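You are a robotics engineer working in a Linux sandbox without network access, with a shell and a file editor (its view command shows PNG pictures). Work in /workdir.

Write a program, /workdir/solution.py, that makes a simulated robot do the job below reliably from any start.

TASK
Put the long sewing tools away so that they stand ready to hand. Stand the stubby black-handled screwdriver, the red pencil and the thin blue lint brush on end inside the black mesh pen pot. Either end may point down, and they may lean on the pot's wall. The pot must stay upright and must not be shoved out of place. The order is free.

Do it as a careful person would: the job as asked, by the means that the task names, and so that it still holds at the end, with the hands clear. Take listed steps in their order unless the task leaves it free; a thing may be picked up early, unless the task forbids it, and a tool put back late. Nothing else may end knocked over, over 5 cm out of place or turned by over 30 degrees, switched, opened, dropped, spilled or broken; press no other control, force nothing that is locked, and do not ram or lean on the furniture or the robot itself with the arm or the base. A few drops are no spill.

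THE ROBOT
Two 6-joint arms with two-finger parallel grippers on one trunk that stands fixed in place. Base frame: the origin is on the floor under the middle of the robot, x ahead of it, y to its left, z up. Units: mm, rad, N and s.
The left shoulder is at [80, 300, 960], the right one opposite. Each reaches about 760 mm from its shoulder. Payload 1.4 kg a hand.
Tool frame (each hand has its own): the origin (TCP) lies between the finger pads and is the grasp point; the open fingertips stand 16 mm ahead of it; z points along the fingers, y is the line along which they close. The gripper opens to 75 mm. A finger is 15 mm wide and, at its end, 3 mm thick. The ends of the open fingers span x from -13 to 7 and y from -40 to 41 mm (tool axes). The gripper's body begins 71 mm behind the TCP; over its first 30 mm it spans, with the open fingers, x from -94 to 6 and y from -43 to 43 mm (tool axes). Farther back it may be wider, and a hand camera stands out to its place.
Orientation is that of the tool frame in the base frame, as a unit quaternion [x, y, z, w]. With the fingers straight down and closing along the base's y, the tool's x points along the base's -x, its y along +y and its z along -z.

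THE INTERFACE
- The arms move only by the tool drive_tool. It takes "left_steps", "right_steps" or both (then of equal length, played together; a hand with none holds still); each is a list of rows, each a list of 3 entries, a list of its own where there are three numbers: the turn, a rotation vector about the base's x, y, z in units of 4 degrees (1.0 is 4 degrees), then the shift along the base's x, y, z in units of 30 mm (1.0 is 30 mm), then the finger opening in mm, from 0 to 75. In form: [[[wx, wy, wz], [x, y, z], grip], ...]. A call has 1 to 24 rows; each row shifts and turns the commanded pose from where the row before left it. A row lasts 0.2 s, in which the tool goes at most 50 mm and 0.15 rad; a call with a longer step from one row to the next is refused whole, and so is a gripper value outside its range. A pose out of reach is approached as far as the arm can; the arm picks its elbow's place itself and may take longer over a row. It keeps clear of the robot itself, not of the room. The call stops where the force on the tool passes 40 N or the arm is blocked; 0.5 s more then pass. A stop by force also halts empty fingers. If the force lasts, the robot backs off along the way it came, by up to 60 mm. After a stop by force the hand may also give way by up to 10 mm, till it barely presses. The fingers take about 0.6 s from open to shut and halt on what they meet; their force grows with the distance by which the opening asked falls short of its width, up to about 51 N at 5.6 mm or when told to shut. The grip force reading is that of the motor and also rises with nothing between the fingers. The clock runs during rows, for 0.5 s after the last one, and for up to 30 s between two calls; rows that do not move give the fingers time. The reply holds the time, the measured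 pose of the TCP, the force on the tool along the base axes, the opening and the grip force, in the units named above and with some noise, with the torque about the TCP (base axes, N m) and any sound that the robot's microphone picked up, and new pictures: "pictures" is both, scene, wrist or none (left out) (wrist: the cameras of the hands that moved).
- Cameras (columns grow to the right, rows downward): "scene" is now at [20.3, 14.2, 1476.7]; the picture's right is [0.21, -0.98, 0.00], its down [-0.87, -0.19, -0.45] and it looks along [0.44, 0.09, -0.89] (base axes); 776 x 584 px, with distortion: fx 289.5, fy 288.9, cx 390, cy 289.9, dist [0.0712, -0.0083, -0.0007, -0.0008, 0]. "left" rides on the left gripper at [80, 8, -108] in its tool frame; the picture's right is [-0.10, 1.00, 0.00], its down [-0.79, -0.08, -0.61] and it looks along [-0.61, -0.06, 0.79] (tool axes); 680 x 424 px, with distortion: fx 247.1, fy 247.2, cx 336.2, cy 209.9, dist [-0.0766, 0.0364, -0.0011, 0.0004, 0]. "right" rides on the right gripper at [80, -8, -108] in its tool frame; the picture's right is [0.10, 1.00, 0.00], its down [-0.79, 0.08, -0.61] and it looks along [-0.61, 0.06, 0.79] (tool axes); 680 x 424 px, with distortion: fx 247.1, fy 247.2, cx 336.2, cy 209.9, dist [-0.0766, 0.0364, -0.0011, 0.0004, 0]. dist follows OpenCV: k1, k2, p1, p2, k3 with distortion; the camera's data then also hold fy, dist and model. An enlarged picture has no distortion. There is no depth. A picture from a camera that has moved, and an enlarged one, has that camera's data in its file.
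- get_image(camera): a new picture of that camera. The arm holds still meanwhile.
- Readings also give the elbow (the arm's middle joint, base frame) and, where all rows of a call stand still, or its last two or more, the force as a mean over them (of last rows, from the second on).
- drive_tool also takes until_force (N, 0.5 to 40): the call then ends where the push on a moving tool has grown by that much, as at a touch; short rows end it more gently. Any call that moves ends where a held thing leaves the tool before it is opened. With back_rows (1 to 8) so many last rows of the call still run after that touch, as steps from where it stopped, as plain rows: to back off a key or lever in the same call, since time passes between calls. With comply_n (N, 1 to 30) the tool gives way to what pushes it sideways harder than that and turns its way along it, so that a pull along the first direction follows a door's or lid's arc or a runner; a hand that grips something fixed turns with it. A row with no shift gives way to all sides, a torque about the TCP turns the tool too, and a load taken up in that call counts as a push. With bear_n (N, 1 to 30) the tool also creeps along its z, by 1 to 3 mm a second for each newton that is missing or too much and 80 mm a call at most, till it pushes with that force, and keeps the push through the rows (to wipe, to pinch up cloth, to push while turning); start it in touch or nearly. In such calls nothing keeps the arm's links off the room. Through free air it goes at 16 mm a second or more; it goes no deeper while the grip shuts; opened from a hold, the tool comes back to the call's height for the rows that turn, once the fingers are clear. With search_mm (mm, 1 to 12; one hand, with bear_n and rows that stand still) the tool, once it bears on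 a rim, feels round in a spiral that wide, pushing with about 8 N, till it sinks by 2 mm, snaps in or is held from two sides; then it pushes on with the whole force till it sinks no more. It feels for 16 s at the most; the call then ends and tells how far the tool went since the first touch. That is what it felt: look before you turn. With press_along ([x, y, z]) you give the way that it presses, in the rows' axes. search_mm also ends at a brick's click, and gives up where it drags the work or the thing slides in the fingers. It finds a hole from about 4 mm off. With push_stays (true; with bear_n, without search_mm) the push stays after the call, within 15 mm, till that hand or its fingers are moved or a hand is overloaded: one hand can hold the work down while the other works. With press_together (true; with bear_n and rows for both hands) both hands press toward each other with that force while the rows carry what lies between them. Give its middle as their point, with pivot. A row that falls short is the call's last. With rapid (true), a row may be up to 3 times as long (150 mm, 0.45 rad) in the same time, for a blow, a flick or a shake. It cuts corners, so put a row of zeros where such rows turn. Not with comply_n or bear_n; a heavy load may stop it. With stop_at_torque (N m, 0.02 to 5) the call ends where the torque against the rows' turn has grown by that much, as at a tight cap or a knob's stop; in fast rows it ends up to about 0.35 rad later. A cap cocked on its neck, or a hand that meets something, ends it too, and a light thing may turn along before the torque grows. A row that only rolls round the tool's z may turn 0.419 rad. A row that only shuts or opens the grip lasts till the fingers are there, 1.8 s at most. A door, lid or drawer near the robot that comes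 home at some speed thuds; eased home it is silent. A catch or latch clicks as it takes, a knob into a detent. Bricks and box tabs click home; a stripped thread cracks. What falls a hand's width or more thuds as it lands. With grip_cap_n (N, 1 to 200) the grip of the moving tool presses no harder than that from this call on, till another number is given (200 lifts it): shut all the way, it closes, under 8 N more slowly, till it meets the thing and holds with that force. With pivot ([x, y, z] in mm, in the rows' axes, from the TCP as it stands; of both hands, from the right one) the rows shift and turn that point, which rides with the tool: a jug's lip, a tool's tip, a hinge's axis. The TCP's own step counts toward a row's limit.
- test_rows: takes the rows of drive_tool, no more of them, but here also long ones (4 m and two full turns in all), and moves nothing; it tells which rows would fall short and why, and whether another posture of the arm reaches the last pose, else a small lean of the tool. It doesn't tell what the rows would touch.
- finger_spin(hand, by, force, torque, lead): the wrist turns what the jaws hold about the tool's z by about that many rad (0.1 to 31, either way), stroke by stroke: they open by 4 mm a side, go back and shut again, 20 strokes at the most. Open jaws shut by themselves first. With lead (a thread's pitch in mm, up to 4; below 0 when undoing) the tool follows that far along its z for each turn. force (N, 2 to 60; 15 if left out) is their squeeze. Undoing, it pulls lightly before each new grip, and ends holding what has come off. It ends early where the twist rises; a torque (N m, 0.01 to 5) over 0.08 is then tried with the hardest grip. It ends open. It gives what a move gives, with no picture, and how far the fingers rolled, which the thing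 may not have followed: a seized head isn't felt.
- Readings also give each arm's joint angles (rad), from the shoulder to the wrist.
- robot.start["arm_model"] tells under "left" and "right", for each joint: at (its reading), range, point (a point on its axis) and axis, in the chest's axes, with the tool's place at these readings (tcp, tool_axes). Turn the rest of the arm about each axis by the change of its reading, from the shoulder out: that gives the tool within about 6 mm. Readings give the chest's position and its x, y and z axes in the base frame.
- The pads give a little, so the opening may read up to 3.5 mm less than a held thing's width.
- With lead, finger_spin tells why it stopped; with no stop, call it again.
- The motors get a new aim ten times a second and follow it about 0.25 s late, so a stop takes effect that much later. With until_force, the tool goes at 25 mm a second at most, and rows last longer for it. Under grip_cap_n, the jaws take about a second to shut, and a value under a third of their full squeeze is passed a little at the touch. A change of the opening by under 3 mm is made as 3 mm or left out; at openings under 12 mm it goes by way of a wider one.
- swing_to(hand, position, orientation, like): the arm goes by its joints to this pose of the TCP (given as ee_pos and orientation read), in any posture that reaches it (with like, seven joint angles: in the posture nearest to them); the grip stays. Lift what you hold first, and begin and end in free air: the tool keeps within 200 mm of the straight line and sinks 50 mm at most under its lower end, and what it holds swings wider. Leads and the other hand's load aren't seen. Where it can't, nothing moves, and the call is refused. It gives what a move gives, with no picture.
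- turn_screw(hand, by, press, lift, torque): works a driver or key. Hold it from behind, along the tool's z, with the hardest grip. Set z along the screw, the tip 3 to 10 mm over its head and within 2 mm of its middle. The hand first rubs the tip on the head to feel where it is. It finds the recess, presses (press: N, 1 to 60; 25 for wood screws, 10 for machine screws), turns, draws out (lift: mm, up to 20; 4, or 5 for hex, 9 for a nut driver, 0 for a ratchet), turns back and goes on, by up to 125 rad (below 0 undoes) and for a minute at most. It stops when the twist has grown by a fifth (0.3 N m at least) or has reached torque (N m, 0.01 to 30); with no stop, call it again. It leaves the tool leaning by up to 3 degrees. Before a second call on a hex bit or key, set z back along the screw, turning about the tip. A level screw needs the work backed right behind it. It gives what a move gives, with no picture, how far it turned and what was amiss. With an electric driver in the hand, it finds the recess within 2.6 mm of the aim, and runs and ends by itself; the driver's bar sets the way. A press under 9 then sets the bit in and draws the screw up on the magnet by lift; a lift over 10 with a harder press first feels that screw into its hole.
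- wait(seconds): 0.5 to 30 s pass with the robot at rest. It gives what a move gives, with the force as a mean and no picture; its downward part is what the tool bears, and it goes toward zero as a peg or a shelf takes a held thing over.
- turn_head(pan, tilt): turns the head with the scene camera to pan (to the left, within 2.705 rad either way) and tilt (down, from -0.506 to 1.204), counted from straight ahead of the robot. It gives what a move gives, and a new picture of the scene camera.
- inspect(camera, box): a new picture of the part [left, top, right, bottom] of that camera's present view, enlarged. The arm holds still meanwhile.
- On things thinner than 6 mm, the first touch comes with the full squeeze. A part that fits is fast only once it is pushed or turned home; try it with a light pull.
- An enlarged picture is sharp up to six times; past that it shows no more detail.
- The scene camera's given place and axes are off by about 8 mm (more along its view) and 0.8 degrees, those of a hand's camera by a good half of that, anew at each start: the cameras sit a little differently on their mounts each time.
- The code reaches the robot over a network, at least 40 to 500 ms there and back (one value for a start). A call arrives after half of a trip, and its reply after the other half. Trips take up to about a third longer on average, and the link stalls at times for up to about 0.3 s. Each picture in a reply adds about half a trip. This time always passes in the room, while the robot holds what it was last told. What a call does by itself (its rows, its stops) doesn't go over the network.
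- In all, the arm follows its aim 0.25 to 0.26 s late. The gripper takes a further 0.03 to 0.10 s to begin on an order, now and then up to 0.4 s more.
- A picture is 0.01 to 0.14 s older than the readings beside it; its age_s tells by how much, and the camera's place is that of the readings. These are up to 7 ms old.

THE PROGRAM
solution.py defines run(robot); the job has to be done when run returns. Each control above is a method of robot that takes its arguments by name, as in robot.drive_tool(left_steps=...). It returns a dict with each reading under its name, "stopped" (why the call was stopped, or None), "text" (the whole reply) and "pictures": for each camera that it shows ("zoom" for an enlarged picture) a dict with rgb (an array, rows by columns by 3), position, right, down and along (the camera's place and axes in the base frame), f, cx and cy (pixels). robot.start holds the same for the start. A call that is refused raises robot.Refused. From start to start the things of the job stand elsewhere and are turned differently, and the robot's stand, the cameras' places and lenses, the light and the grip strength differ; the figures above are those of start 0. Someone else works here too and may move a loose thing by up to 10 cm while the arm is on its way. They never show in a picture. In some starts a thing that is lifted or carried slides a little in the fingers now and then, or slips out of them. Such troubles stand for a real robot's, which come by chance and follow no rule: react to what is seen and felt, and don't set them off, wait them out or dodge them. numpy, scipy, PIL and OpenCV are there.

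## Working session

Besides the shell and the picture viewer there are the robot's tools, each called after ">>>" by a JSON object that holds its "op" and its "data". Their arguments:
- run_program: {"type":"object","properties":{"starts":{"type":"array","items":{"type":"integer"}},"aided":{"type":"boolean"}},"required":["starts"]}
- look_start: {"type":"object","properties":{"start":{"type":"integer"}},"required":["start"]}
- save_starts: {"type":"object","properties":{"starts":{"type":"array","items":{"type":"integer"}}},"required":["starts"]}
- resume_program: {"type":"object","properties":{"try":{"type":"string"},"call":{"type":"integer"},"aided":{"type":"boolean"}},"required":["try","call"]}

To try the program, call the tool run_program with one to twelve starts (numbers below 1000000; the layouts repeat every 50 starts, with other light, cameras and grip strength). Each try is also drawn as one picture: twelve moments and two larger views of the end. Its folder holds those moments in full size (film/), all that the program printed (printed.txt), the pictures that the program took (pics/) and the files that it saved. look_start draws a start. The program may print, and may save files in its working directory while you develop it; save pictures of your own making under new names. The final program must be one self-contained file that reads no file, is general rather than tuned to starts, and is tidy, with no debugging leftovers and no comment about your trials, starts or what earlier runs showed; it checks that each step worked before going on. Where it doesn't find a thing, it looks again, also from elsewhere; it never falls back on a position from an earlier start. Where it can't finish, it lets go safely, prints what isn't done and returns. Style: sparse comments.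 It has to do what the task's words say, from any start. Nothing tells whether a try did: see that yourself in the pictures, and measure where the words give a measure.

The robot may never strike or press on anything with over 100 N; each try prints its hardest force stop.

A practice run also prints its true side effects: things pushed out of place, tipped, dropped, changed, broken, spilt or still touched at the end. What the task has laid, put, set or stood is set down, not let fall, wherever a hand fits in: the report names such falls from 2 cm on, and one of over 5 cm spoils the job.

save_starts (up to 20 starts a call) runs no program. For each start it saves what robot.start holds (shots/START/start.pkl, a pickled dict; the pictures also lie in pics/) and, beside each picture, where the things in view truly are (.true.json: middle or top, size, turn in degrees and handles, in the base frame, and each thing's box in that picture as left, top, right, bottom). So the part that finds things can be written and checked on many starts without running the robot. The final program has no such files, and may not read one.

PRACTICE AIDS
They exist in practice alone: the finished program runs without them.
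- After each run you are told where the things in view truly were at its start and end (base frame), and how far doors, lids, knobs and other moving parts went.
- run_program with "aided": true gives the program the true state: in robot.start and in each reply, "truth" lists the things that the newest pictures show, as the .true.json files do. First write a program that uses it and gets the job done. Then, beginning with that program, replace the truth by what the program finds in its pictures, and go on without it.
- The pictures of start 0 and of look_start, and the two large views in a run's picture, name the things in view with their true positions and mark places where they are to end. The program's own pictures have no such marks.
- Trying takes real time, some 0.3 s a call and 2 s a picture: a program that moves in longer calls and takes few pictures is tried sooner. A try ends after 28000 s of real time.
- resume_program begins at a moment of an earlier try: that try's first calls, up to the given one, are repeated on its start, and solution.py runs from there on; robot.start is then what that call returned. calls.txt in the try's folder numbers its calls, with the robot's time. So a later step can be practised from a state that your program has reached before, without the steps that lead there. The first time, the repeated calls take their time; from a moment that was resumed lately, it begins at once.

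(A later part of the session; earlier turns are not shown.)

```bash
cd /workdir; cat src/b_see.py
```

```text
# ---------------------------------------------------------------- seeing

def camera_of(picture):
    u, _, vt = np.linalg.svd(np.column_stack([picture[k] for k in ("right", "down", "along")]))
    return Pose(np.array(picture["position"], float), u @ vt)


class View:
    """A picture as maps of colour evidence (-0.5 to 0.5, and 0 where hidden), with its camera."""

    def __init__(self, picture, distance):
        self.camera = camera_of(picture)
        self.focal = np.array([picture["f"], picture.get("fy", picture["f"])])
        self.centre = np.array([picture["cx"], picture["cy"]])
        self.dist, self.distance = picture.get("dist"), distance
        self.image = cv2.GaussianBlur(picture["rgb"].astype(np.float32), (0, 0), 0.6)
        self.maps = self._evidence(self.image, picture["f"] / distance)
        self.size = np.array(picture["rgb"].shape[1::-1])

    @staticmethod
    def _evidence(image, pixels_per_mm):
        def filtered(operation, reach):
            size = 2 * int(reach * pixels_per_mm + 0.2) + 1
            return cv2.morphologyEx(image, operation, cv2.getStructuringElement(cv2.MORPH_ELLIPSE, (size, size)))

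        no_mesh, no_glare = filtered(cv2.MORPH_CLOSE, 1.2), filtered(cv2.MORPH_OPEN, 3.0)
        level = no_mesh.sum(2)
        low, high = np.percentile(level, [78, 92])
        table = np.median(no_mesh[(level >= low) & (level <= high)], 0) + 1
        r, g, b = np.moveaxis(np.stack([no_mesh, no_glare]) / table, 3, 0)
        red = ramp((r - g - np.maximum(g - b, 0)) / (r + 0.15), 0.1, 0.35).max(0)
        blue = ramp((b - r) / (b + 0.08), 0.12, 0.3).max(0)
        dark = ramp(no_mesh.max(2) / table.max(), 0.72, 0.24) * (1 - 0.7 * np.maximum(red, blue))
        return np.dstack([red - 0.5, blue - 0.5, dark - 0.5, np.ones_like(dark)]).astype(np.float32)

    def show_change(self, earlier):
        """Keeps red and blue only where an earlier picture of the same part differs; all change counts as dark."""
        now, then = self.image + 20, earlier.image + 20
        ratio = np.log(now / then)
        change = cv2.GaussianBlur(norm(ratio - np.median(ratio, axis=(0, 1))), (0, 0), 1.0)
        self.maps[..., DARK] = ramp(change, 0.2, 0.7) - 0.5
        self.maps[..., :DARK] = np.minimum(self.maps[..., :DARK], ramp(change, 0.1, 0.4)[..., None] - 0.5)

    def project(self, points):
        q = self.camera.local(points)
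        depth = np.maximum(q[..., 2], 1e-3)
        x, y = np.clip(q[..., 0] / depth, -9, 9), np.clip(q[..., 1] / depth, -9, 9)
        if self.dist is not None:
            k1, k2, p1, p2 = self.dist[:4]
            r = np.minimum(x * x + y * y, 3.5)
            gain = 1 + k1 * r + k2 * r * r
            x, y = (x * gain + 2 * p1 * x * y + p2 * (r + 2 * x * x),
                    y * gain + 2 * p2 * x * y + p1 * (r + 2 * y * y))
        return np.stack([x, y], -1) * self.focal + self.centre

    def sample(self, points):
        pixels = self.project(points.reshape(-1, 3)).astype(np.float32)
        block = np.resize(pixels, (len(pixels) // 256 + 1, 256, 2))
        found = cv2.remap(self.maps, block, None, cv2.INTER_LINEAR)
        return found.reshape(-1, 4)[:len(pixels)].reshape(points.shape[:-1] + (4,))

    def hide(self, points, margin=2):
        mask = np.zeros(self.maps.shape[:2], np.uint8)
        hull = cv2.convexHull(np.round(self.project(points)).astype(np.int32))
        cv2.fillConvexPoly(mask, hull, 1)
        cv2.polylines(mask, [hull], True, 1, 2 * margin + 1)
        self.maps[mask > 0] = 0

    def hide_hand(self, hand, opening, margin=2):
        for heights in ([16, -14], [-14, -32], [-32, -48, -62]):
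            for points in finger_points(opening, heights):
                self.hide(hand.place(points), margin)
        reach = max(47, opening / 2 + 22)
        self.hide(hand.place(grid([-95, 7], [-reach, reach], [-60, -100])), margin)
        self.hide(hand.place(grid([-75, -13], [-31, 31], [-100, -150])), margin)

    def hide_tool(self, tool, rod, margin=3.0):
        around = unit(grid([-1, 0, 1], [-1, 0, 1], [-1, 0, 1]))
        balls = tool.balls(rod)
        for part in np.array_split(balls, 4):
            self.hide((part[:, None, :3] + (part[:, None, 3:] + margin) * around).reshape(-1, 3), 4)


def zoom(robot, camera, whole, points):
    """An enlarged part of a camera's whole view that takes in the points."""
    pixels = whole.project(points)
    middle, size = (pixels.min(0) + pixels.max(0)) / 2, whole.size
    half = size / 2 * np.clip((np.ptp(pixels, axis=0) / size).max(), 1 / 8, 1)
    middle = np.clip(middle, half, size - half)
    box = [int(round(v)) for v in (*(middle - half), *(middle + half))]
    view = View(robot.inspect(camera=camera, box=box)["pictures"]["zoom"], norm(points.mean(0) - whole.camera.p))
    view.request = {"camera": camera, "box": box}
    return view


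def zoom_again(robot, earlier):
    view = View(robot.inspect(**earlier.request)["pictures"]["zoom"], earlier.distance)
    view.camera = earlier.camera
    return view


def column(foot, radius, low, high):
    around = foot + radius * heading(np.arange(24) * 15 * DEG)
    return np.vstack([around + low * Z, around + high * Z])


def tool_contrast(view, tool, centres, axes, blur=0.0):
    """For each pose and station: how the station stands out in its colour, whether it is seen, its weight."""
    parts = []
    for low, high, colour, weight in tool.marks:
        edges = np.linspace(low, high, int((high - low) / (3 + blur)) + 2)
        parts += [(s, colour, weight * (edges[1] - edges[0])) for s in (edges[1:] + edges[:-1]) / 2]
    stations, colours, weights = np.array(parts).T
    radius = tool.radius(np.where(weights > 0, stations, np.clip(stations, 8 - tool.half, tool.half - 14)))[:, None]
    inner = radius * np.array([-0.8, -0.4, 0, 0.4, 0.8])
    outer = radius * np.array([1.05, 1.3]) + blur + np.array([1.0, 2.5])
    sight = centres - view.camera.p
    across = unit(np.cross(axes, sight))
    past_near_end = (np.abs(stations) > tool.half) & (stations * (axes * sight).sum(1, keepdims=True) < 0)
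    skin = np.where(past_near_end, -0.7, 0.7) * radius[:, 0]
    middle = centres[:, None] + stations[:, None] * axes[:, None] + skin[..., None] * np.cross(axes, across)[:, None]
    found = view.sample(middle[:, :, None] + np.hstack([inner, outer, -outer])[..., None] * across[:, None, None])
    own = np.take_along_axis(found, colours.astype(int)[None, :, None, None], 3)[..., 0]
    steps = own[..., :5].mean(2) - np.stack([own[..., 5:7].mean(2), own[..., 7:].mean(2)])
    return np.maximum(steps.min(0), 0) + np.minimum(steps.max(0), 0), found[..., :5, SEEN].mean(2), weights


def tool_agreement(view, tool, centres, axes, blur=0.0):
    """About the length, in mm, over which the picture agrees with each pose."""
    contrast, seen, weights = tool_contrast(view, tool, centres, axes, blur)
    return ((contrast - 0.15 * (weights > 0)) * seen) @ weights


def broadside(view, centres, axes):
    return norm(np.cross(axes, unit(centres - view.camera.p)))


def tool_score(view, tool, centres, axes, blur=0.0):
    return tool_agreement(view, tool, centres, axes, blur) * broadside(view, centres, axes)


def tool_quality(view, tool, rod):
    """Mean contrast of the visible stations, and the share of the tool that they make up."""
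    contrast, seen, weights = tool_contrast(view, tool, rod.c[None], rod.d[None])
    shown = seen[0] * np.maximum(weights, 0)
    return contrast[0] @ shown / max(shown.sum(), 1), shown.sum() / np.maximum(weights, 0).sum()


def is_solid(view, tool, rod):
    """Whether a fat handle is dark over its width, unlike a seam or a cord."""
    stations = np.linspace(*tool.marks[0][:2], 12)[1:-1]
    across = np.outer([-0.5, 0, 0.5], tool.radius(stations))[..., None] * unit(np.cross(rod.d, rod.c - view.camera.p))
    return not tool.fat or view.sample(rod.at(stations) + across)[..., DARK].mean(1).min() > -0.15


def is_plain(view, tool, rod, least_contrast, least_share):
    contrast, share = tool_quality(view, tool, rod)
    return contrast > least_contrast and share > least_share and is_solid(view, tool, rod)


def in_batches(score, rows, size=500):
    return np.concatenate([score(rows[i:i + size]) for i in range(0, len(rows), size)])


def pot_score(view, feet, blur=0.0, tilts=np.zeros((1, 3))):
    """Contrast of the rim and of the outline of the base, 1 at best, for each foot point."""
    radial = heading(np.arange(40) * 9 * DEG)
    total = 0
    for height, is_rim in ((94.7, True), (4.0, False)):
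        ring = height * Z + 38.7 * radial
        middle = feet[:, None] + ring + np.cross(tilts[:, None], ring - POT_TOP)
        normal = unit(np.cross(np.cross(Z, radial), middle - view.camera.p))
        sideways = (normal * radial).sum(2, keepdims=True)
        normal = normal * np.sign(sideways)
        half = np.hypot(1.9 * sideways, 3.6 * normal[..., 2:])
        beyond = half + blur + np.array([1.0, 2.5])
        if is_rim:
            offsets = np.concatenate([half * np.array([-0.7, -0.25, 0.25, 0.7]), beyond, -beyond], 2)
        else:
            steps = blur + np.array([0.7, 1.5, 2.5, 4.0])
            offsets = np.concatenate([half - steps, half + steps], 2)
        dark = view.sample(middle[:, :, None] + offsets[..., None] * normal[:, :, None])[..., DARK]
        total = total + (dark[..., :4].mean(2) - dark[..., 4:].mean(2)).mean(1) * (0.7 if is_rim else 0.3)
    return total


def fit_mount(view, hand, opening):
    """How far the hand's camera sits from its stated place (tool axes), from the outline of the fingers."""
    z = np.linspace(14, -40, 16)
    edge, out = [], []
    for sign in (-1, 1):
        edge += [np.column_stack([FINGER_FRONT + 0 * z, sign * (opening / 2 + finger_thickness(z)), z]),
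                 np.column_stack([finger_back(z), sign * opening / 2 + 0 * z, z])[:12],
                 np.tile([FINGER_FRONT, sign * (opening / 2 + 1), FINGER_END], (4, 1))]
        out += [np.tile(sign * Y, (16, 1)), np.tile(-sign * Y, (12, 1)), np.tile([0.8, 0, 0.6], (4, 1))]
    edge, out = np.vstack(edge), np.vstack(out)

    def score(rows, steps):
        probes = edge[:, None] + np.concatenate([-steps, steps])[:, None] * out[:, None]
        dark = view.sample(hand.place(probes - rows[:, None, None]))[..., DARK]
        return (dark[..., :len(steps)].mean(2) - dark[..., len(steps):].mean(2)).mean(1)

    rows = grid(span(14, 2), span(14, 2), span(14, 2))
    start = rows[in_batches(lambda r: score(r, np.array([1.0, 2.5, 4.0])), rows).argmax()]
    return maximise(lambda r: score(r, np.array([0.4, 1.0, 1.8])), start, [2, 1, 2])


def table_spots(middle, half_x, half_y, step, height):
    return grid(middle[0] + span(half_x, step), middle[1] + span(half_y, step), [height])


def refine_lying(view, tool, rod):
    """The best pose of a lying tool close to the given one, and its score."""
    along, shown = heading(bearing(rod.d)), broadside(view, rod.c, rod.d)
    spread = np.array([4 / max(shown, 0.4) ** 1.5, 4, 4 / tool.half, 3 * DEG])

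    def poses(rows):
        axes = heading(bearing(rod.d) + rows[:, 2], np.clip(rows[:, 3], -14 * DEG, 14 * DEG))
        return rod.at(tool.rest) + rows[:, :1] * along + rows[:, 1:2] * np.cross(Z, along) - tool.rest * axes, axes

    def score(rows):
        return (shown * tool_agreement(view, tool, *poses(rows)) - 0.1 * (rows[:, 0] / spread[0]) ** 2
                - (40 if tool.fat else 150) * rows[:, 3] ** 2)

    row, best = maximise(score, np.zeros(4), spread, 16)
    return Rod(*(part[0] for part in poses(row[None]))), best


def fit_lying(view, tool, rod):
    """Refines the pose; a thin tool seen from its side may be partly hidden, and is also tried along its line."""
    rod, score = refine_lying(view, tool, rod)
    if tool.fat or broadside(view, rod.c, rod.d) < 0.75:
        return rod, score
    shifts, along = span(60, 2), heading(bearing(rod.d))
    scores = tool_score(view, tool, rod.c + np.outer(shifts, along), np.tile(rod.d, (len(shifts), 1)), 1.0)
    best = shifts[(scores - 0.05 * np.abs(shifts)).argmax()]
    slid, slid_score = refine_lying(view, tool, rod.shifted(best * along)) if abs(best) > 5 else (rod, score)
    return (slid, slid_score) if slid_score > score + 2 else (rod, score)


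def find_lying(view, tool, spots, yaws):
    """The pose that is most like the tool with its middle at one of the spots, and its score."""
    colour = tool.marks[0][2]
    ring = spots[:, None] + (2 * tool.radius(0) + 3) * heading(np.arange(12) * 30 * DEG)
    stands_out = view.sample(spots)[:, colour] - view.sample(ring)[..., colour].mean(1)
    rows = grid(np.argsort(-stands_out)[:400], np.arange(*yaws, (10 if tool.fat else 4) * DEG))
    centres, axes = spots[rows[:, 0].astype(int)], heading(rows[:, 1])
    scores = in_batches(lambda i: tool_score(view, tool, centres[i], axes[i], 2.5), np.arange(len(rows)))
    fits = []
    for _ in range(3):
        best = scores.argmax()
        fits.append(fit_lying(view, tool, Rod(centres[best], axes[best])))
        scores[(norm(centres - centres[best]) < 25) & (axes @ axes[best] > 0.8)] = -np.inf
    return max(fits, key=lambda fit: (is_solid(view, tool, fit[0]), fit[1]))


def find_pot(view, spots):
    """The middle of the pot's foot, near one of the spots, and its score."""
    start = spots[in_batches(lambda feet: pot_score(view, feet, 3.0), spots).argmax()]
    row, score = maximise(lambda rows: pot_score(view, start + rows), np.zeros(3), [3, 3, 0])
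    return start + row, score


def find_tilted_pot(view, foot, reach):
    """The pot in a view whose camera's pose is in doubt: its foot if it stood upright, its tilt and its score."""
    along = unit(foot + POT_TOP - view.camera.p)
    across = unit(np.cross(along, Z))
    axes = np.array([across, np.cross(along, across), along])

    def score(rows, blur=0.0):
        return pot_score(view, foot + rows[:, :3] @ axes, blur, rows[:, 3:] @ np.array([X, Y]))

    rows = grid(span(reach, 4), span(reach, 4), [0], span(5 * DEG, 5 * DEG), span(5 * DEG, 5 * DEG))
    start = rows[in_batches(lambda r: score(r, 2.5), rows).argmax()]
    row, best = maximise(score, start, [2, 2, 15, 3 * DEG, 3 * DEG], 20)
    return foot + row[:3] @ axes, np.append(row[3:], 0), best


def hide_rim_and_floor(view, foot):
    around = heading(np.arange(25) * 15 * DEG)
    for pair in zip(around, around[1:]):
        view.hide(foot + np.vstack([r * np.array(pair) + h * Z for r in (POT_INNER, POT_OUTER) for h in (91, 98)]), 1)
    view.hide(column(foot, POT_OUTER, 0, 8), 1)


def find_standing(views, tool, way, foot):
    """The tool as it leans in the pot with that end down (1: the working end), or None; and its score."""
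    low_room, high_room = (POT_INNER - 13, 50) if tool.fat else (POT_INNER - 3, POT_INNER - 3)

    def poses(rows):
        low = np.column_stack([rows[:, :2], np.full(len(rows), POT_FLOOR - TABLE)])
        up = unit(np.column_stack([rows[:, 2:] - rows[:, :2], np.full(len(rows), POT_RIM - POT_FLOOR)]))
        return foot + low + tool.half * up, -way * up

    def outside(rows):
        return np.maximum(norm(rows[:, :2]) - low_room, 0) + np.maximum(norm(rows[:, 2:]) - high_room, 0)

    def score(rows, blur=0.0):
        return sum(tool_score(view, tool, *poses(rows), blur) for view in views) - outside(rows)

    rows = grid(*[span(room, room / 5) for room in (low_room, low_room, high_room, high_room)])
    rows = rows[outside(rows) < 1]
    row, best = maximise(score, rows[in_batches(lambda r: score(r, 2.0), rows).argmax()], [4, 4, 4, 4])
    return Rod(*(part[0] for part in poses(row[None]))) if best > 7 else None, best


def fit_carried(views, tool, held, hand):
    """The held tool where the changes in the views show it, and the lower of its scores in them."""
    way, rod = lower_end(tool, held)[0], held.carried(hand)
    marks = ([(a, b, DARK, 1.0) for a, b, _, weight in tool.marks if weight >= 1]
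             + [(*sorted((way * (tool.half + 2), way * (tool.half + 30))), DARK, -1.0)]
             + [mark for mark in tool.marks if mark[2] != DARK])
    shown = sorted((way * max(tool.half - 90, -20), way * (tool.half + 30)))
    marks = [(*np.clip(mark[:2], *shown), *mark[2:]) for mark in marks]
    outline = replace(tool, marks=[mark for mark in marks if mark[1] > mark[0]])
    station = (FINGER_END * Z - held.c) @ held.d
    hinges = np.array([hand.R[:, 1], np.cross(rod.d, hand.R[:, 1])])
    spread = np.array([10, 10, 10, 7 * DEG, 3 * DEG])

    def poses(rows):
        axes = Rotation.from_rotvec(rows[:, 3:] @ hinges).apply(rod.d)
        return rod.at(station) + rows[:, :3] - station * axes, axes

    def scores(rows, blur=0.0):
        return np.array([tool_score(view, outline, *poses(rows), blur) for view in views])

    def score(rows, blur=0.0):
        return scores(rows, blur).sum(0) - np.log1p((rows / spread) ** 2).sum(1)

    rows = grid(span(30, 5), span(30, 5), span(30, 6) - 10, span(30 * DEG, 6 * DEG), [0])
    row, _ = maximise(score, rows[in_batches(lambda r: score(r, 2.5), rows).argmax()], 0.5 * spread, 22)
    return Rod(*(part[0] for part in poses(row[None]))), scores(row[None]).min()
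```

```bash
cd /workdir; cat src/c_plan.py
```

```text
# ---------------------------------------------------------------- planning

HOVER = 56.0       # of the fingertips over the table
VIEWING = 60.0     # the opening meanwhile
EDGE_ROOM = 100.0  # from the table's edge to a carried tool
OVER_POT = 112.0   # of a tool's lower end over the pot's floor


def placed(balls, pose):
    return np.column_stack([pose.place(balls[:, :3]), balls[:, 3]])


def all_balls(rods):
    return np.vstack([np.empty((0, 4))] + [tool.balls(rod) for tool, rod in rods.items()])


def gap_between(these, those):
    if not len(these) or not len(those):
        return np.inf
    return (norm(these[:, None, :3] - those[:, :3]) - these[:, 3:] - those[:, 3]).min()


def gap_to_pot(balls, foot):
    return (np.maximum(norm(balls[:, :2] - foot[:2]) - POT_OUTER, balls[:, 2] - POT_RIM) - balls[:, 3]).min()


def gap_to_wall(balls, foot):
    """From the pot's wall, on either side of it."""
    aside = np.abs(norm(balls[:, :2] - foot[:2]) - (POT_INNER + POT_OUTER) / 2) - (POT_OUTER - POT_INNER) / 2
    return (np.hypot(np.maximum(aside, 0), np.maximum(balls[:, 2] - POT_RIM, 0)) - balls[:, 3]).min()


def gap_to_table(balls):
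    return (balls[:, 2] - balls[:, 3]).min() - TABLE


@dataclass
class Scene:
    """What the head has seen."""
    views: list
    foot: np.ndarray     # of the pot
    standing: dict       # tool: its rod, counted from the pot's foot
    lying: dict = field(default_factory=dict)   # tool: its rod
    scores: dict = field(default_factory=dict)  # of the lying tools' fits

    def shift(self, by):
        self.foot = self.foot + by
        self.lying = {tool: rod.shifted(by) for tool, rod in self.lying.items()}
        for view in self.views:
            view.camera = view.camera.shifted(by)

    def is_bare(self, points):
        found = np.array([view.sample(points * (X + Y) + TABLE * Z) for view in self.views])
        seen = found[..., SEEN] > 0.99
        return seen.any(0) & ~(seen & (found[..., :SEEN].max(-1) > -0.15)).any(0)

    def edge(self):
        """The x at which the table's top begins; its front face looks like 16 mm more of it."""
        rows = np.arange(280, 520, 4)
        bare = self.is_bare(grid(rows, span(300, 20), [0])).reshape(len(rows), -1).mean(1)
        return 16 + rows[np.argmax(np.minimum.accumulate(bare[::-1])[::-1] > 0.3)]

    def contents(self):
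        return all_balls({tool: rod.shifted(self.foot) for tool, rod in self.standing.items()})

    def others(self, but):
        return all_balls({tool: rod for tool, rod in self.lying.items() if tool is not but})

    def pot_gap(self, balls):
        return min(gap_to_pot(balls, self.foot), gap_between(balls, self.contents()))

    def gap(self, balls, but):
        """How clear the balls stay of the pot and, with a lesser demand, of the lying tools."""
        return min(self.pot_gap(balls), gap_between(balls, self.others(but)) + 10)


@dataclass
class Grasp:
    side: str
    tool: Tool
    station: float
    way: int      # 1: the hand's x points to the tool's working end
    pitch: float
    lean: float = 0.0

    @property
    def width(self):
        return 2 * self.tool.radius(self.station)

    @property
    def opening(self):
        return min(max(self.width + 20, 32) + 26 * abs(self.lean), 75.0)

    @property
    def tip(self):
        """The point between the fingertips that goes under the tool's axis; it is nearer to the lower finger."""
        return np.array([np.interp(self.pitch, [-0.2, 0.2], [FINGER_FRONT, FINGER_HEEL]), 13 * self.lean, FINGER_END])

    def is_like(self, other):
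        return ((type(self), self.side, self.tool, self.way) == (type(other), other.side, other.tool, other.way)
                and abs(self.pitch - other.pitch) < 10 * DEG and abs(self.lean - other.lean) < 10 * DEG)

    def pose(self, rod):
        R = hand_axes(bearing(self.way * rod.d), self.pitch, self.lean)
        height = TABLE + (self.opening / 2 - abs(self.tip[1])) * abs(np.sin(self.lean))
        return Pose(rod.at(self.station) * (X + Y) + height * Z - R @ self.tip, R)

    def hover(self, rod, scene):
        """Above the grasp and clear of the pot, if possible with the tool in view between the fingers."""
        rise = HOVER + (VIEWING - self.opening) / 2 * abs(np.sin(self.lean))
        above = self.pose(rod).shifted(rise * Z)
        aside = -rise * np.tan(self.lean) * np.cross(Z, heading(bearing(self.way * rod.d)))
        away = unit((above.place(-60 * (X + Z)) - scene.foot) * (X + Y))
        poses = (above.shifted(share * aside + back * away) for share in (1, 0.5, 0) for back in (0, 10, 20, 30))
        return max(poses, key=lambda pose: (joint_room(self.side, pose) > 0,
                                            min(scene.pot_gap(placed(hand_balls(VIEWING), pose)), 40)))

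    def held(self):
        along = np.array([np.cos(self.pitch), 0, np.sin(self.pitch)])
        crossing = self.tip * (X + Z) + self.tool.axis_height * np.cross(Y, along)
        return Rod(crossing - self.station * self.way * along, self.way * along)

    def level(self):
        return replace(self, lean=0.0)

    def room(self, rod):
        pose = self.pose(rod)
        return joint_room(self.side, pose, pose.shifted(HOVER * Z))

    def gap(self, rod, scene):
        return scene.gap(placed(hand_balls(self.opening), self.pose(rod)), self.tool)


class Stroke(Grasp):
    """Shut fingertips that are set down beyond a tool, to draw it nearer."""
    opening = 0.0

    @property
    def tip(self):
        return super().tip * (X + Z)

    def inward(self, rod):
        across = unit(np.cross(Z, rod.d))
        return across * np.sign(across @ (arm_root(self.side) - rod.c))

    def pose(self, rod):
        beyond = 10 + self.width / 2 * np.tan(np.pi / 4 + abs(self.lean) / 2)
        return super().pose(rod.shifted(-beyond * self.inward(rod)))


def pot_grasps(tool, sides, pitches, leans=(0,)):
    """Grasps from which the tool can go straight into the pot."""
    return [Grasp(side, tool, station, 1 if station < 0 else -1, pitch * DEG, lean * DEG)
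            for pitch, lean, station, side in itertools.product(pitches, leans, tool.holds, sides)]


def plan_pot_grasp(tool, scene, sides, failed):
    def worth(grasp):
        return (min(grasp.room(rod), 0.3) + grasp.pitch - 1.5 * abs(grasp.lean) + min(grasp.gap(rod, scene), 50) / 200
                - 0.2 * sum(map(grasp.is_like, failed)))

    rod = scene.lying[tool]
    grasps = pot_grasps(tool, sides, tool.pitches, (0, -7, 7))
    return max((grasp for grasp in grasps if grasp.room(rod) > 0.09 and grasp.gap(rod, scene) > 18
                and sum(map(grasp.is_like, failed)) < 3), key=worth, default=None)


def free_lies(tool, scene, sides):
    """Poses on the bare table from which the tool can be taken for the pot, the easy and near ones first."""
    rod, edge = scene.lying[tool], scene.edge()
    rows = grid(edge + np.arange(45, 230, 15), span(380, 20), np.arange(0, 360, 15) * DEG)
    centres, axes = np.column_stack([rows[:, :2], np.full(len(rows), TABLE + tool.axis_height)]), heading(rows[:, 2])
    effort = (norm(centres - rod.c) + 40 * np.abs(wrap(rows[:, 2] - bearing(rod.d)))
              + 2 * np.maximum(edge + EDGE_ROOM - rows[:, 0], 0))
    for margin, room, twist, pitches in ((45, 0.2, 20, tool.pitches[:1]), (36, 0.15, 12, tool.pitches[:2]),
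                                         (27, 0.11, 0, tool.pitches)):
        along, aside = grid(span(tool.half + margin / 2, 15), span(margin, margin / 3)).T
        points = centres[:, None] + along[:, None] * axes[:, None] + aside[:, None] * np.cross(Z, axes)[:, None]
        nearest = rod.at(np.clip((points - rod.c) @ rod.d, -tool.half, tool.half))
        vacated = norm(points - nearest) < tool.axis_height + 18
        free = ((scene.is_bare(points) | vacated) & (points[..., 0] > edge)).all(1)
        grasps = pot_grasps(tool, sides, pitches)
        for i in np.flatnonzero(free)[np.argsort(effort[free])]:
            lie = Rod(centres[i], axes[i])
            askew = [Rod(lie.c, heading(rows[i, 2] + angle * DEG)) for angle in (-twist, twist)]
            if any(all(grasp.room(rod) > room for rod in askew) and grasp.gap(lie, scene) > margin + 5
                   for grasp in grasps) and scene.gap(tool.balls(lie), tool) > margin + 5:
                yield lie


def plan_lie(grasp, lies, scene):
    level = grasp.level()
    return next((lie for lie in lies if level.room(lie) > 0.1 and level.gap(lie, scene) > 40), None)


def plan_pull(stroke, scene):
    """Where a stroke should leave the tool: as well within a level hand's reach as the free room allows."""
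    tool, rod = stroke.tool, scene.lying[stroke.tool]
    hand, edge = placed(hand_balls(0), stroke.pose(rod)), scene.edge()

    def ease(lie):
        grasps = (Grasp(side, tool, tool.handles[0], way, pitch * DEG)
                  for side, way, pitch in itertools.product(SIDES, (1, -1), (0, -15, -30)))
        return max(min(grasp.room(lie), 0.25, grasp.gap(lie, scene) / 200) for grasp in grasps)

    def is_free(pull):
        swept = np.vstack([tool.balls(rod), hand])
        return ((rod.c + pull)[0] > edge + 70 and joint_room(stroke.side, stroke.pose(rod.shifted(pull))) > 0.05
                and scene.gap(swept + np.append(pull + 35 * unit(pull), 0), tool) > min(scene.gap(swept, tool) - 1, 22))

    ways = heading(bearing(stroke.inward(rod)) + np.array([0, -20, 20]) * DEG)
    pulls = [pull for way in ways for pull in itertools.takewhile(is_free, np.outer(np.arange(10, 141, 15), way))]
    return max((rod.shifted(pull) for pull in pulls if norm(pull) > 30), default=None,
               key=lambda lie: ease(lie) - norm(lie.c - rod.c) / 3000 + (lie.c - rod.c) @ ways[0] / 4000)


def plan_shift(tool, scene, sides, failed):
    """A grasp or a stroke that reaches the tool where it lies, and a handier place for it."""
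    def awkward(grasp):
        if isinstance(grasp, Stroke):
            askew = 0.5 + 0.3 * abs(grasp.lean) + abs(grasp.station - tool.rest) / 150
        else:
            askew = np.interp(abs(grasp.lean) / (1.6 if tool.fat else 1), [0, 12 * DEG, 48 * DEG], [0, 0.3, 2.5])
        return (askew + 0.5 * abs(grasp.pitch - 0.1) + abs(grasp.station - tool.handles[0]) / 250
                - np.interp(grasp.room(rod), [0, 0.06, 0.16], [0, 0.3, 0.43]) - min(grasp.gap(rod, scene), 25) / 25
                + 0.15 * sum(map(grasp.is_like, failed)))

    rod = scene.lying[tool]
    leans = (0, 4, -4, 8, -8, 12, -12, 18, -18, 24, -24, 32, -32, 40, -40, 48, -48)
    grasps = [kind(side, tool, station, way, pitch * DEG, lean * DEG) for kind, side, station, way, pitch, lean
              in itertools.product((Grasp, Stroke), SIDES, tool.handles, (1, -1), range(-36, 25, 6), leans)]
    grasps = [grasp for grasp in grasps if grasp.room(rod) > 0.02 and grasp.gap(rod, scene) > 4
              and gap_to_table(placed(HAND_BODY, grasp.pose(rod))) > 8]
    lies = list(itertools.islice(free_lies(tool, scene, sides), 300))
    plans = ((grasp, plan_pull(grasp, scene) if isinstance(grasp, Stroke) else plan_lie(grasp, lies, scene))
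             for grasp in sorted(grasps, key=awkward))
    return next((plan for plan in plans if plan[1]), (None, None))


def pointing(yaw, slant):
    """The hand with its fingers that far from straight down, toward yaw, and its camera below."""
    return hand_axes(yaw + np.pi, -slant)


@dataclass
class Entry:
    """How a held tool goes into the pot."""
    yaw: float
    slant: float        # of the fingers, at the end
    swing: float        # by this much more they slant above the pot, where the arm would be overstretched
    end: np.ndarray     # the lower end, in the tool frame
    spot: np.ndarray    # where that end meets the floor, from the pot's foot
    down: np.ndarray    # the way in

    def aim(self, foot, height):
        """Where the lower end is while it is that high over the pot's floor."""
        return foot + self.spot + height * self.down / self.down[2]

    def pose(self, foot, height):
        R = pointing(self.yaw, self.slant + self.swing * ramp(height, 20, 100))
        return Pose(self.aim(foot, height) - R @ self.end, R)

    def room(self, side, foot):
        return joint_room(side, *(self.pose(foot, height) for height in (0, 30, OVER_POT + 24)))


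def approach(side, yaw, end, foot, edge):
    """A pose short of the pot and over the table, with the tool's lower end above the pot's contents."""
    R = pointing(yaw, 45 * DEG)
    ahead = max(min(edge + EDGE_ROOM - foot[0], 25), -110 * np.cos(yaw))
    aside = outward(side) * np.sqrt(110 ** 2 - ahead ** 2)
    near = Pose(foot + POT_TOP + (ahead, aside, 55) - R @ end, R)
    poses = (near.shifted(back * unit((arm_root(side) - foot) * (X + Y))) for back in range(0, 160, 20))
    return next((pose for pose in poses if joint_room(side, pose) > 0.1), near)


def entries(side, tool, held, yaw, foot):
    """Ways in at the pot's middle, the best first; the screwdriver leans so that the fingers clear the rim."""
    way, end = lower_end(tool, held)
    upright = np.arccos(way * held.d[2])
    for lean in (10, 6, 14, 2, 18, 24, -4) if tool.fat else (0, 7, -7, 14):
        slant = min(upright - lean * DEG, 76 * DEG)
        down = -Z if tool.fat else way * pointing(yaw, slant) @ held.d
        swings = [Entry(yaw, slant, min(swing * DEG, 80 * DEG - slant), end, (POT_FLOOR - TABLE) * Z, down)
                  for swing in (0, 7, 14, 21)]
        yield max(swings, key=lambda entry: min(entry.room(side, foot), 0.13))


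def plan_heading(side, tool, held, scene, least):
    """Where the fingers should point at the pot, with the head's view of it left free; None if out of reach."""
    foot, eye, edge = scene.foot, scene.views[0].camera.p, scene.edge()
    farther = foot + 14 * (Z + unit((foot - arm_root(side)) * (X + Y)))

    def worth(yaw):
        short = approach(side, yaw, lower_end(tool, held)[1], foot, edge)
        rooms = np.array([entry.room(side, farther) for entry in entries(side, tool, held, yaw, farther)])
        if min(rooms.max(), joint_room(side, short)) < least:
            return -np.inf
        ease = (3 * np.minimum(rooms, 0.13) - 0.06 * np.arange(len(rooms)))[rooms >= least].max()
        aside = -outward(side) * wrap(yaw - bearing(foot - eye))
        return ease - 0.6 * abs(aside - 60 * DEG) - max(edge + 70 - short.place(held.c)[0], 0) / 150

    yaw = max(-outward(side) * np.arange(0, 121, 7.5) * DEG, key=worth)
    return yaw if worth(yaw) > -np.inf else None


def plan_entry(side, tool, held, yaw, scene, foot, avoid):
    """The lean and the spot on the floor that keep the tool and the hand clearest of pot and contents."""
    ways = list(entries(side, tool, held, yaw, foot))
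    rooms = [entry.room(side, foot) for entry in ways]
    ways = [entry for entry, room in zip(ways, rooms) if room >= min(max(rooms), 0.06)]
    contents, hand, body = scene.contents(), hand_balls(20), tool.balls(held)
    fingers = as_balls(np.vstack(finger_points(15, np.arange(FINGER_END, -62, -2))))

    def worth(entry):
        poses = [entry.pose(scene.foot, height) for height in ((0, 35, 70, 100) if tool.fat else (0, 40))]
        swept, last = np.vstack([placed(body, pose) for pose in poses]), poses[0]
        wall = gap_to_wall(swept, scene.foot)
        clear = min(wall, gap_to_wall(placed(fingers, last), scene.foot) + 1, gap_between(swept, contents) + 3,
                    gap_between(placed(hand, last), contents) + 8, gap_to_table(placed(hand, last)) - 10,
                    *(norm(entry.aim(0, 70) - point) for point in avoid))
        return clear + 0.25 * (entry.spot @ heading(yaw) if tool.fat else wall)

    shifts = grid(span(28, 4), span(28, 4), [0]) * (0.5 if tool.fat else 1)
    shifts = shifts[norm(shifts) <= shifts.max()]
    return max((replace(way, spot=way.spot + shift) for way in ways for shift in shifts), key=worth)
```

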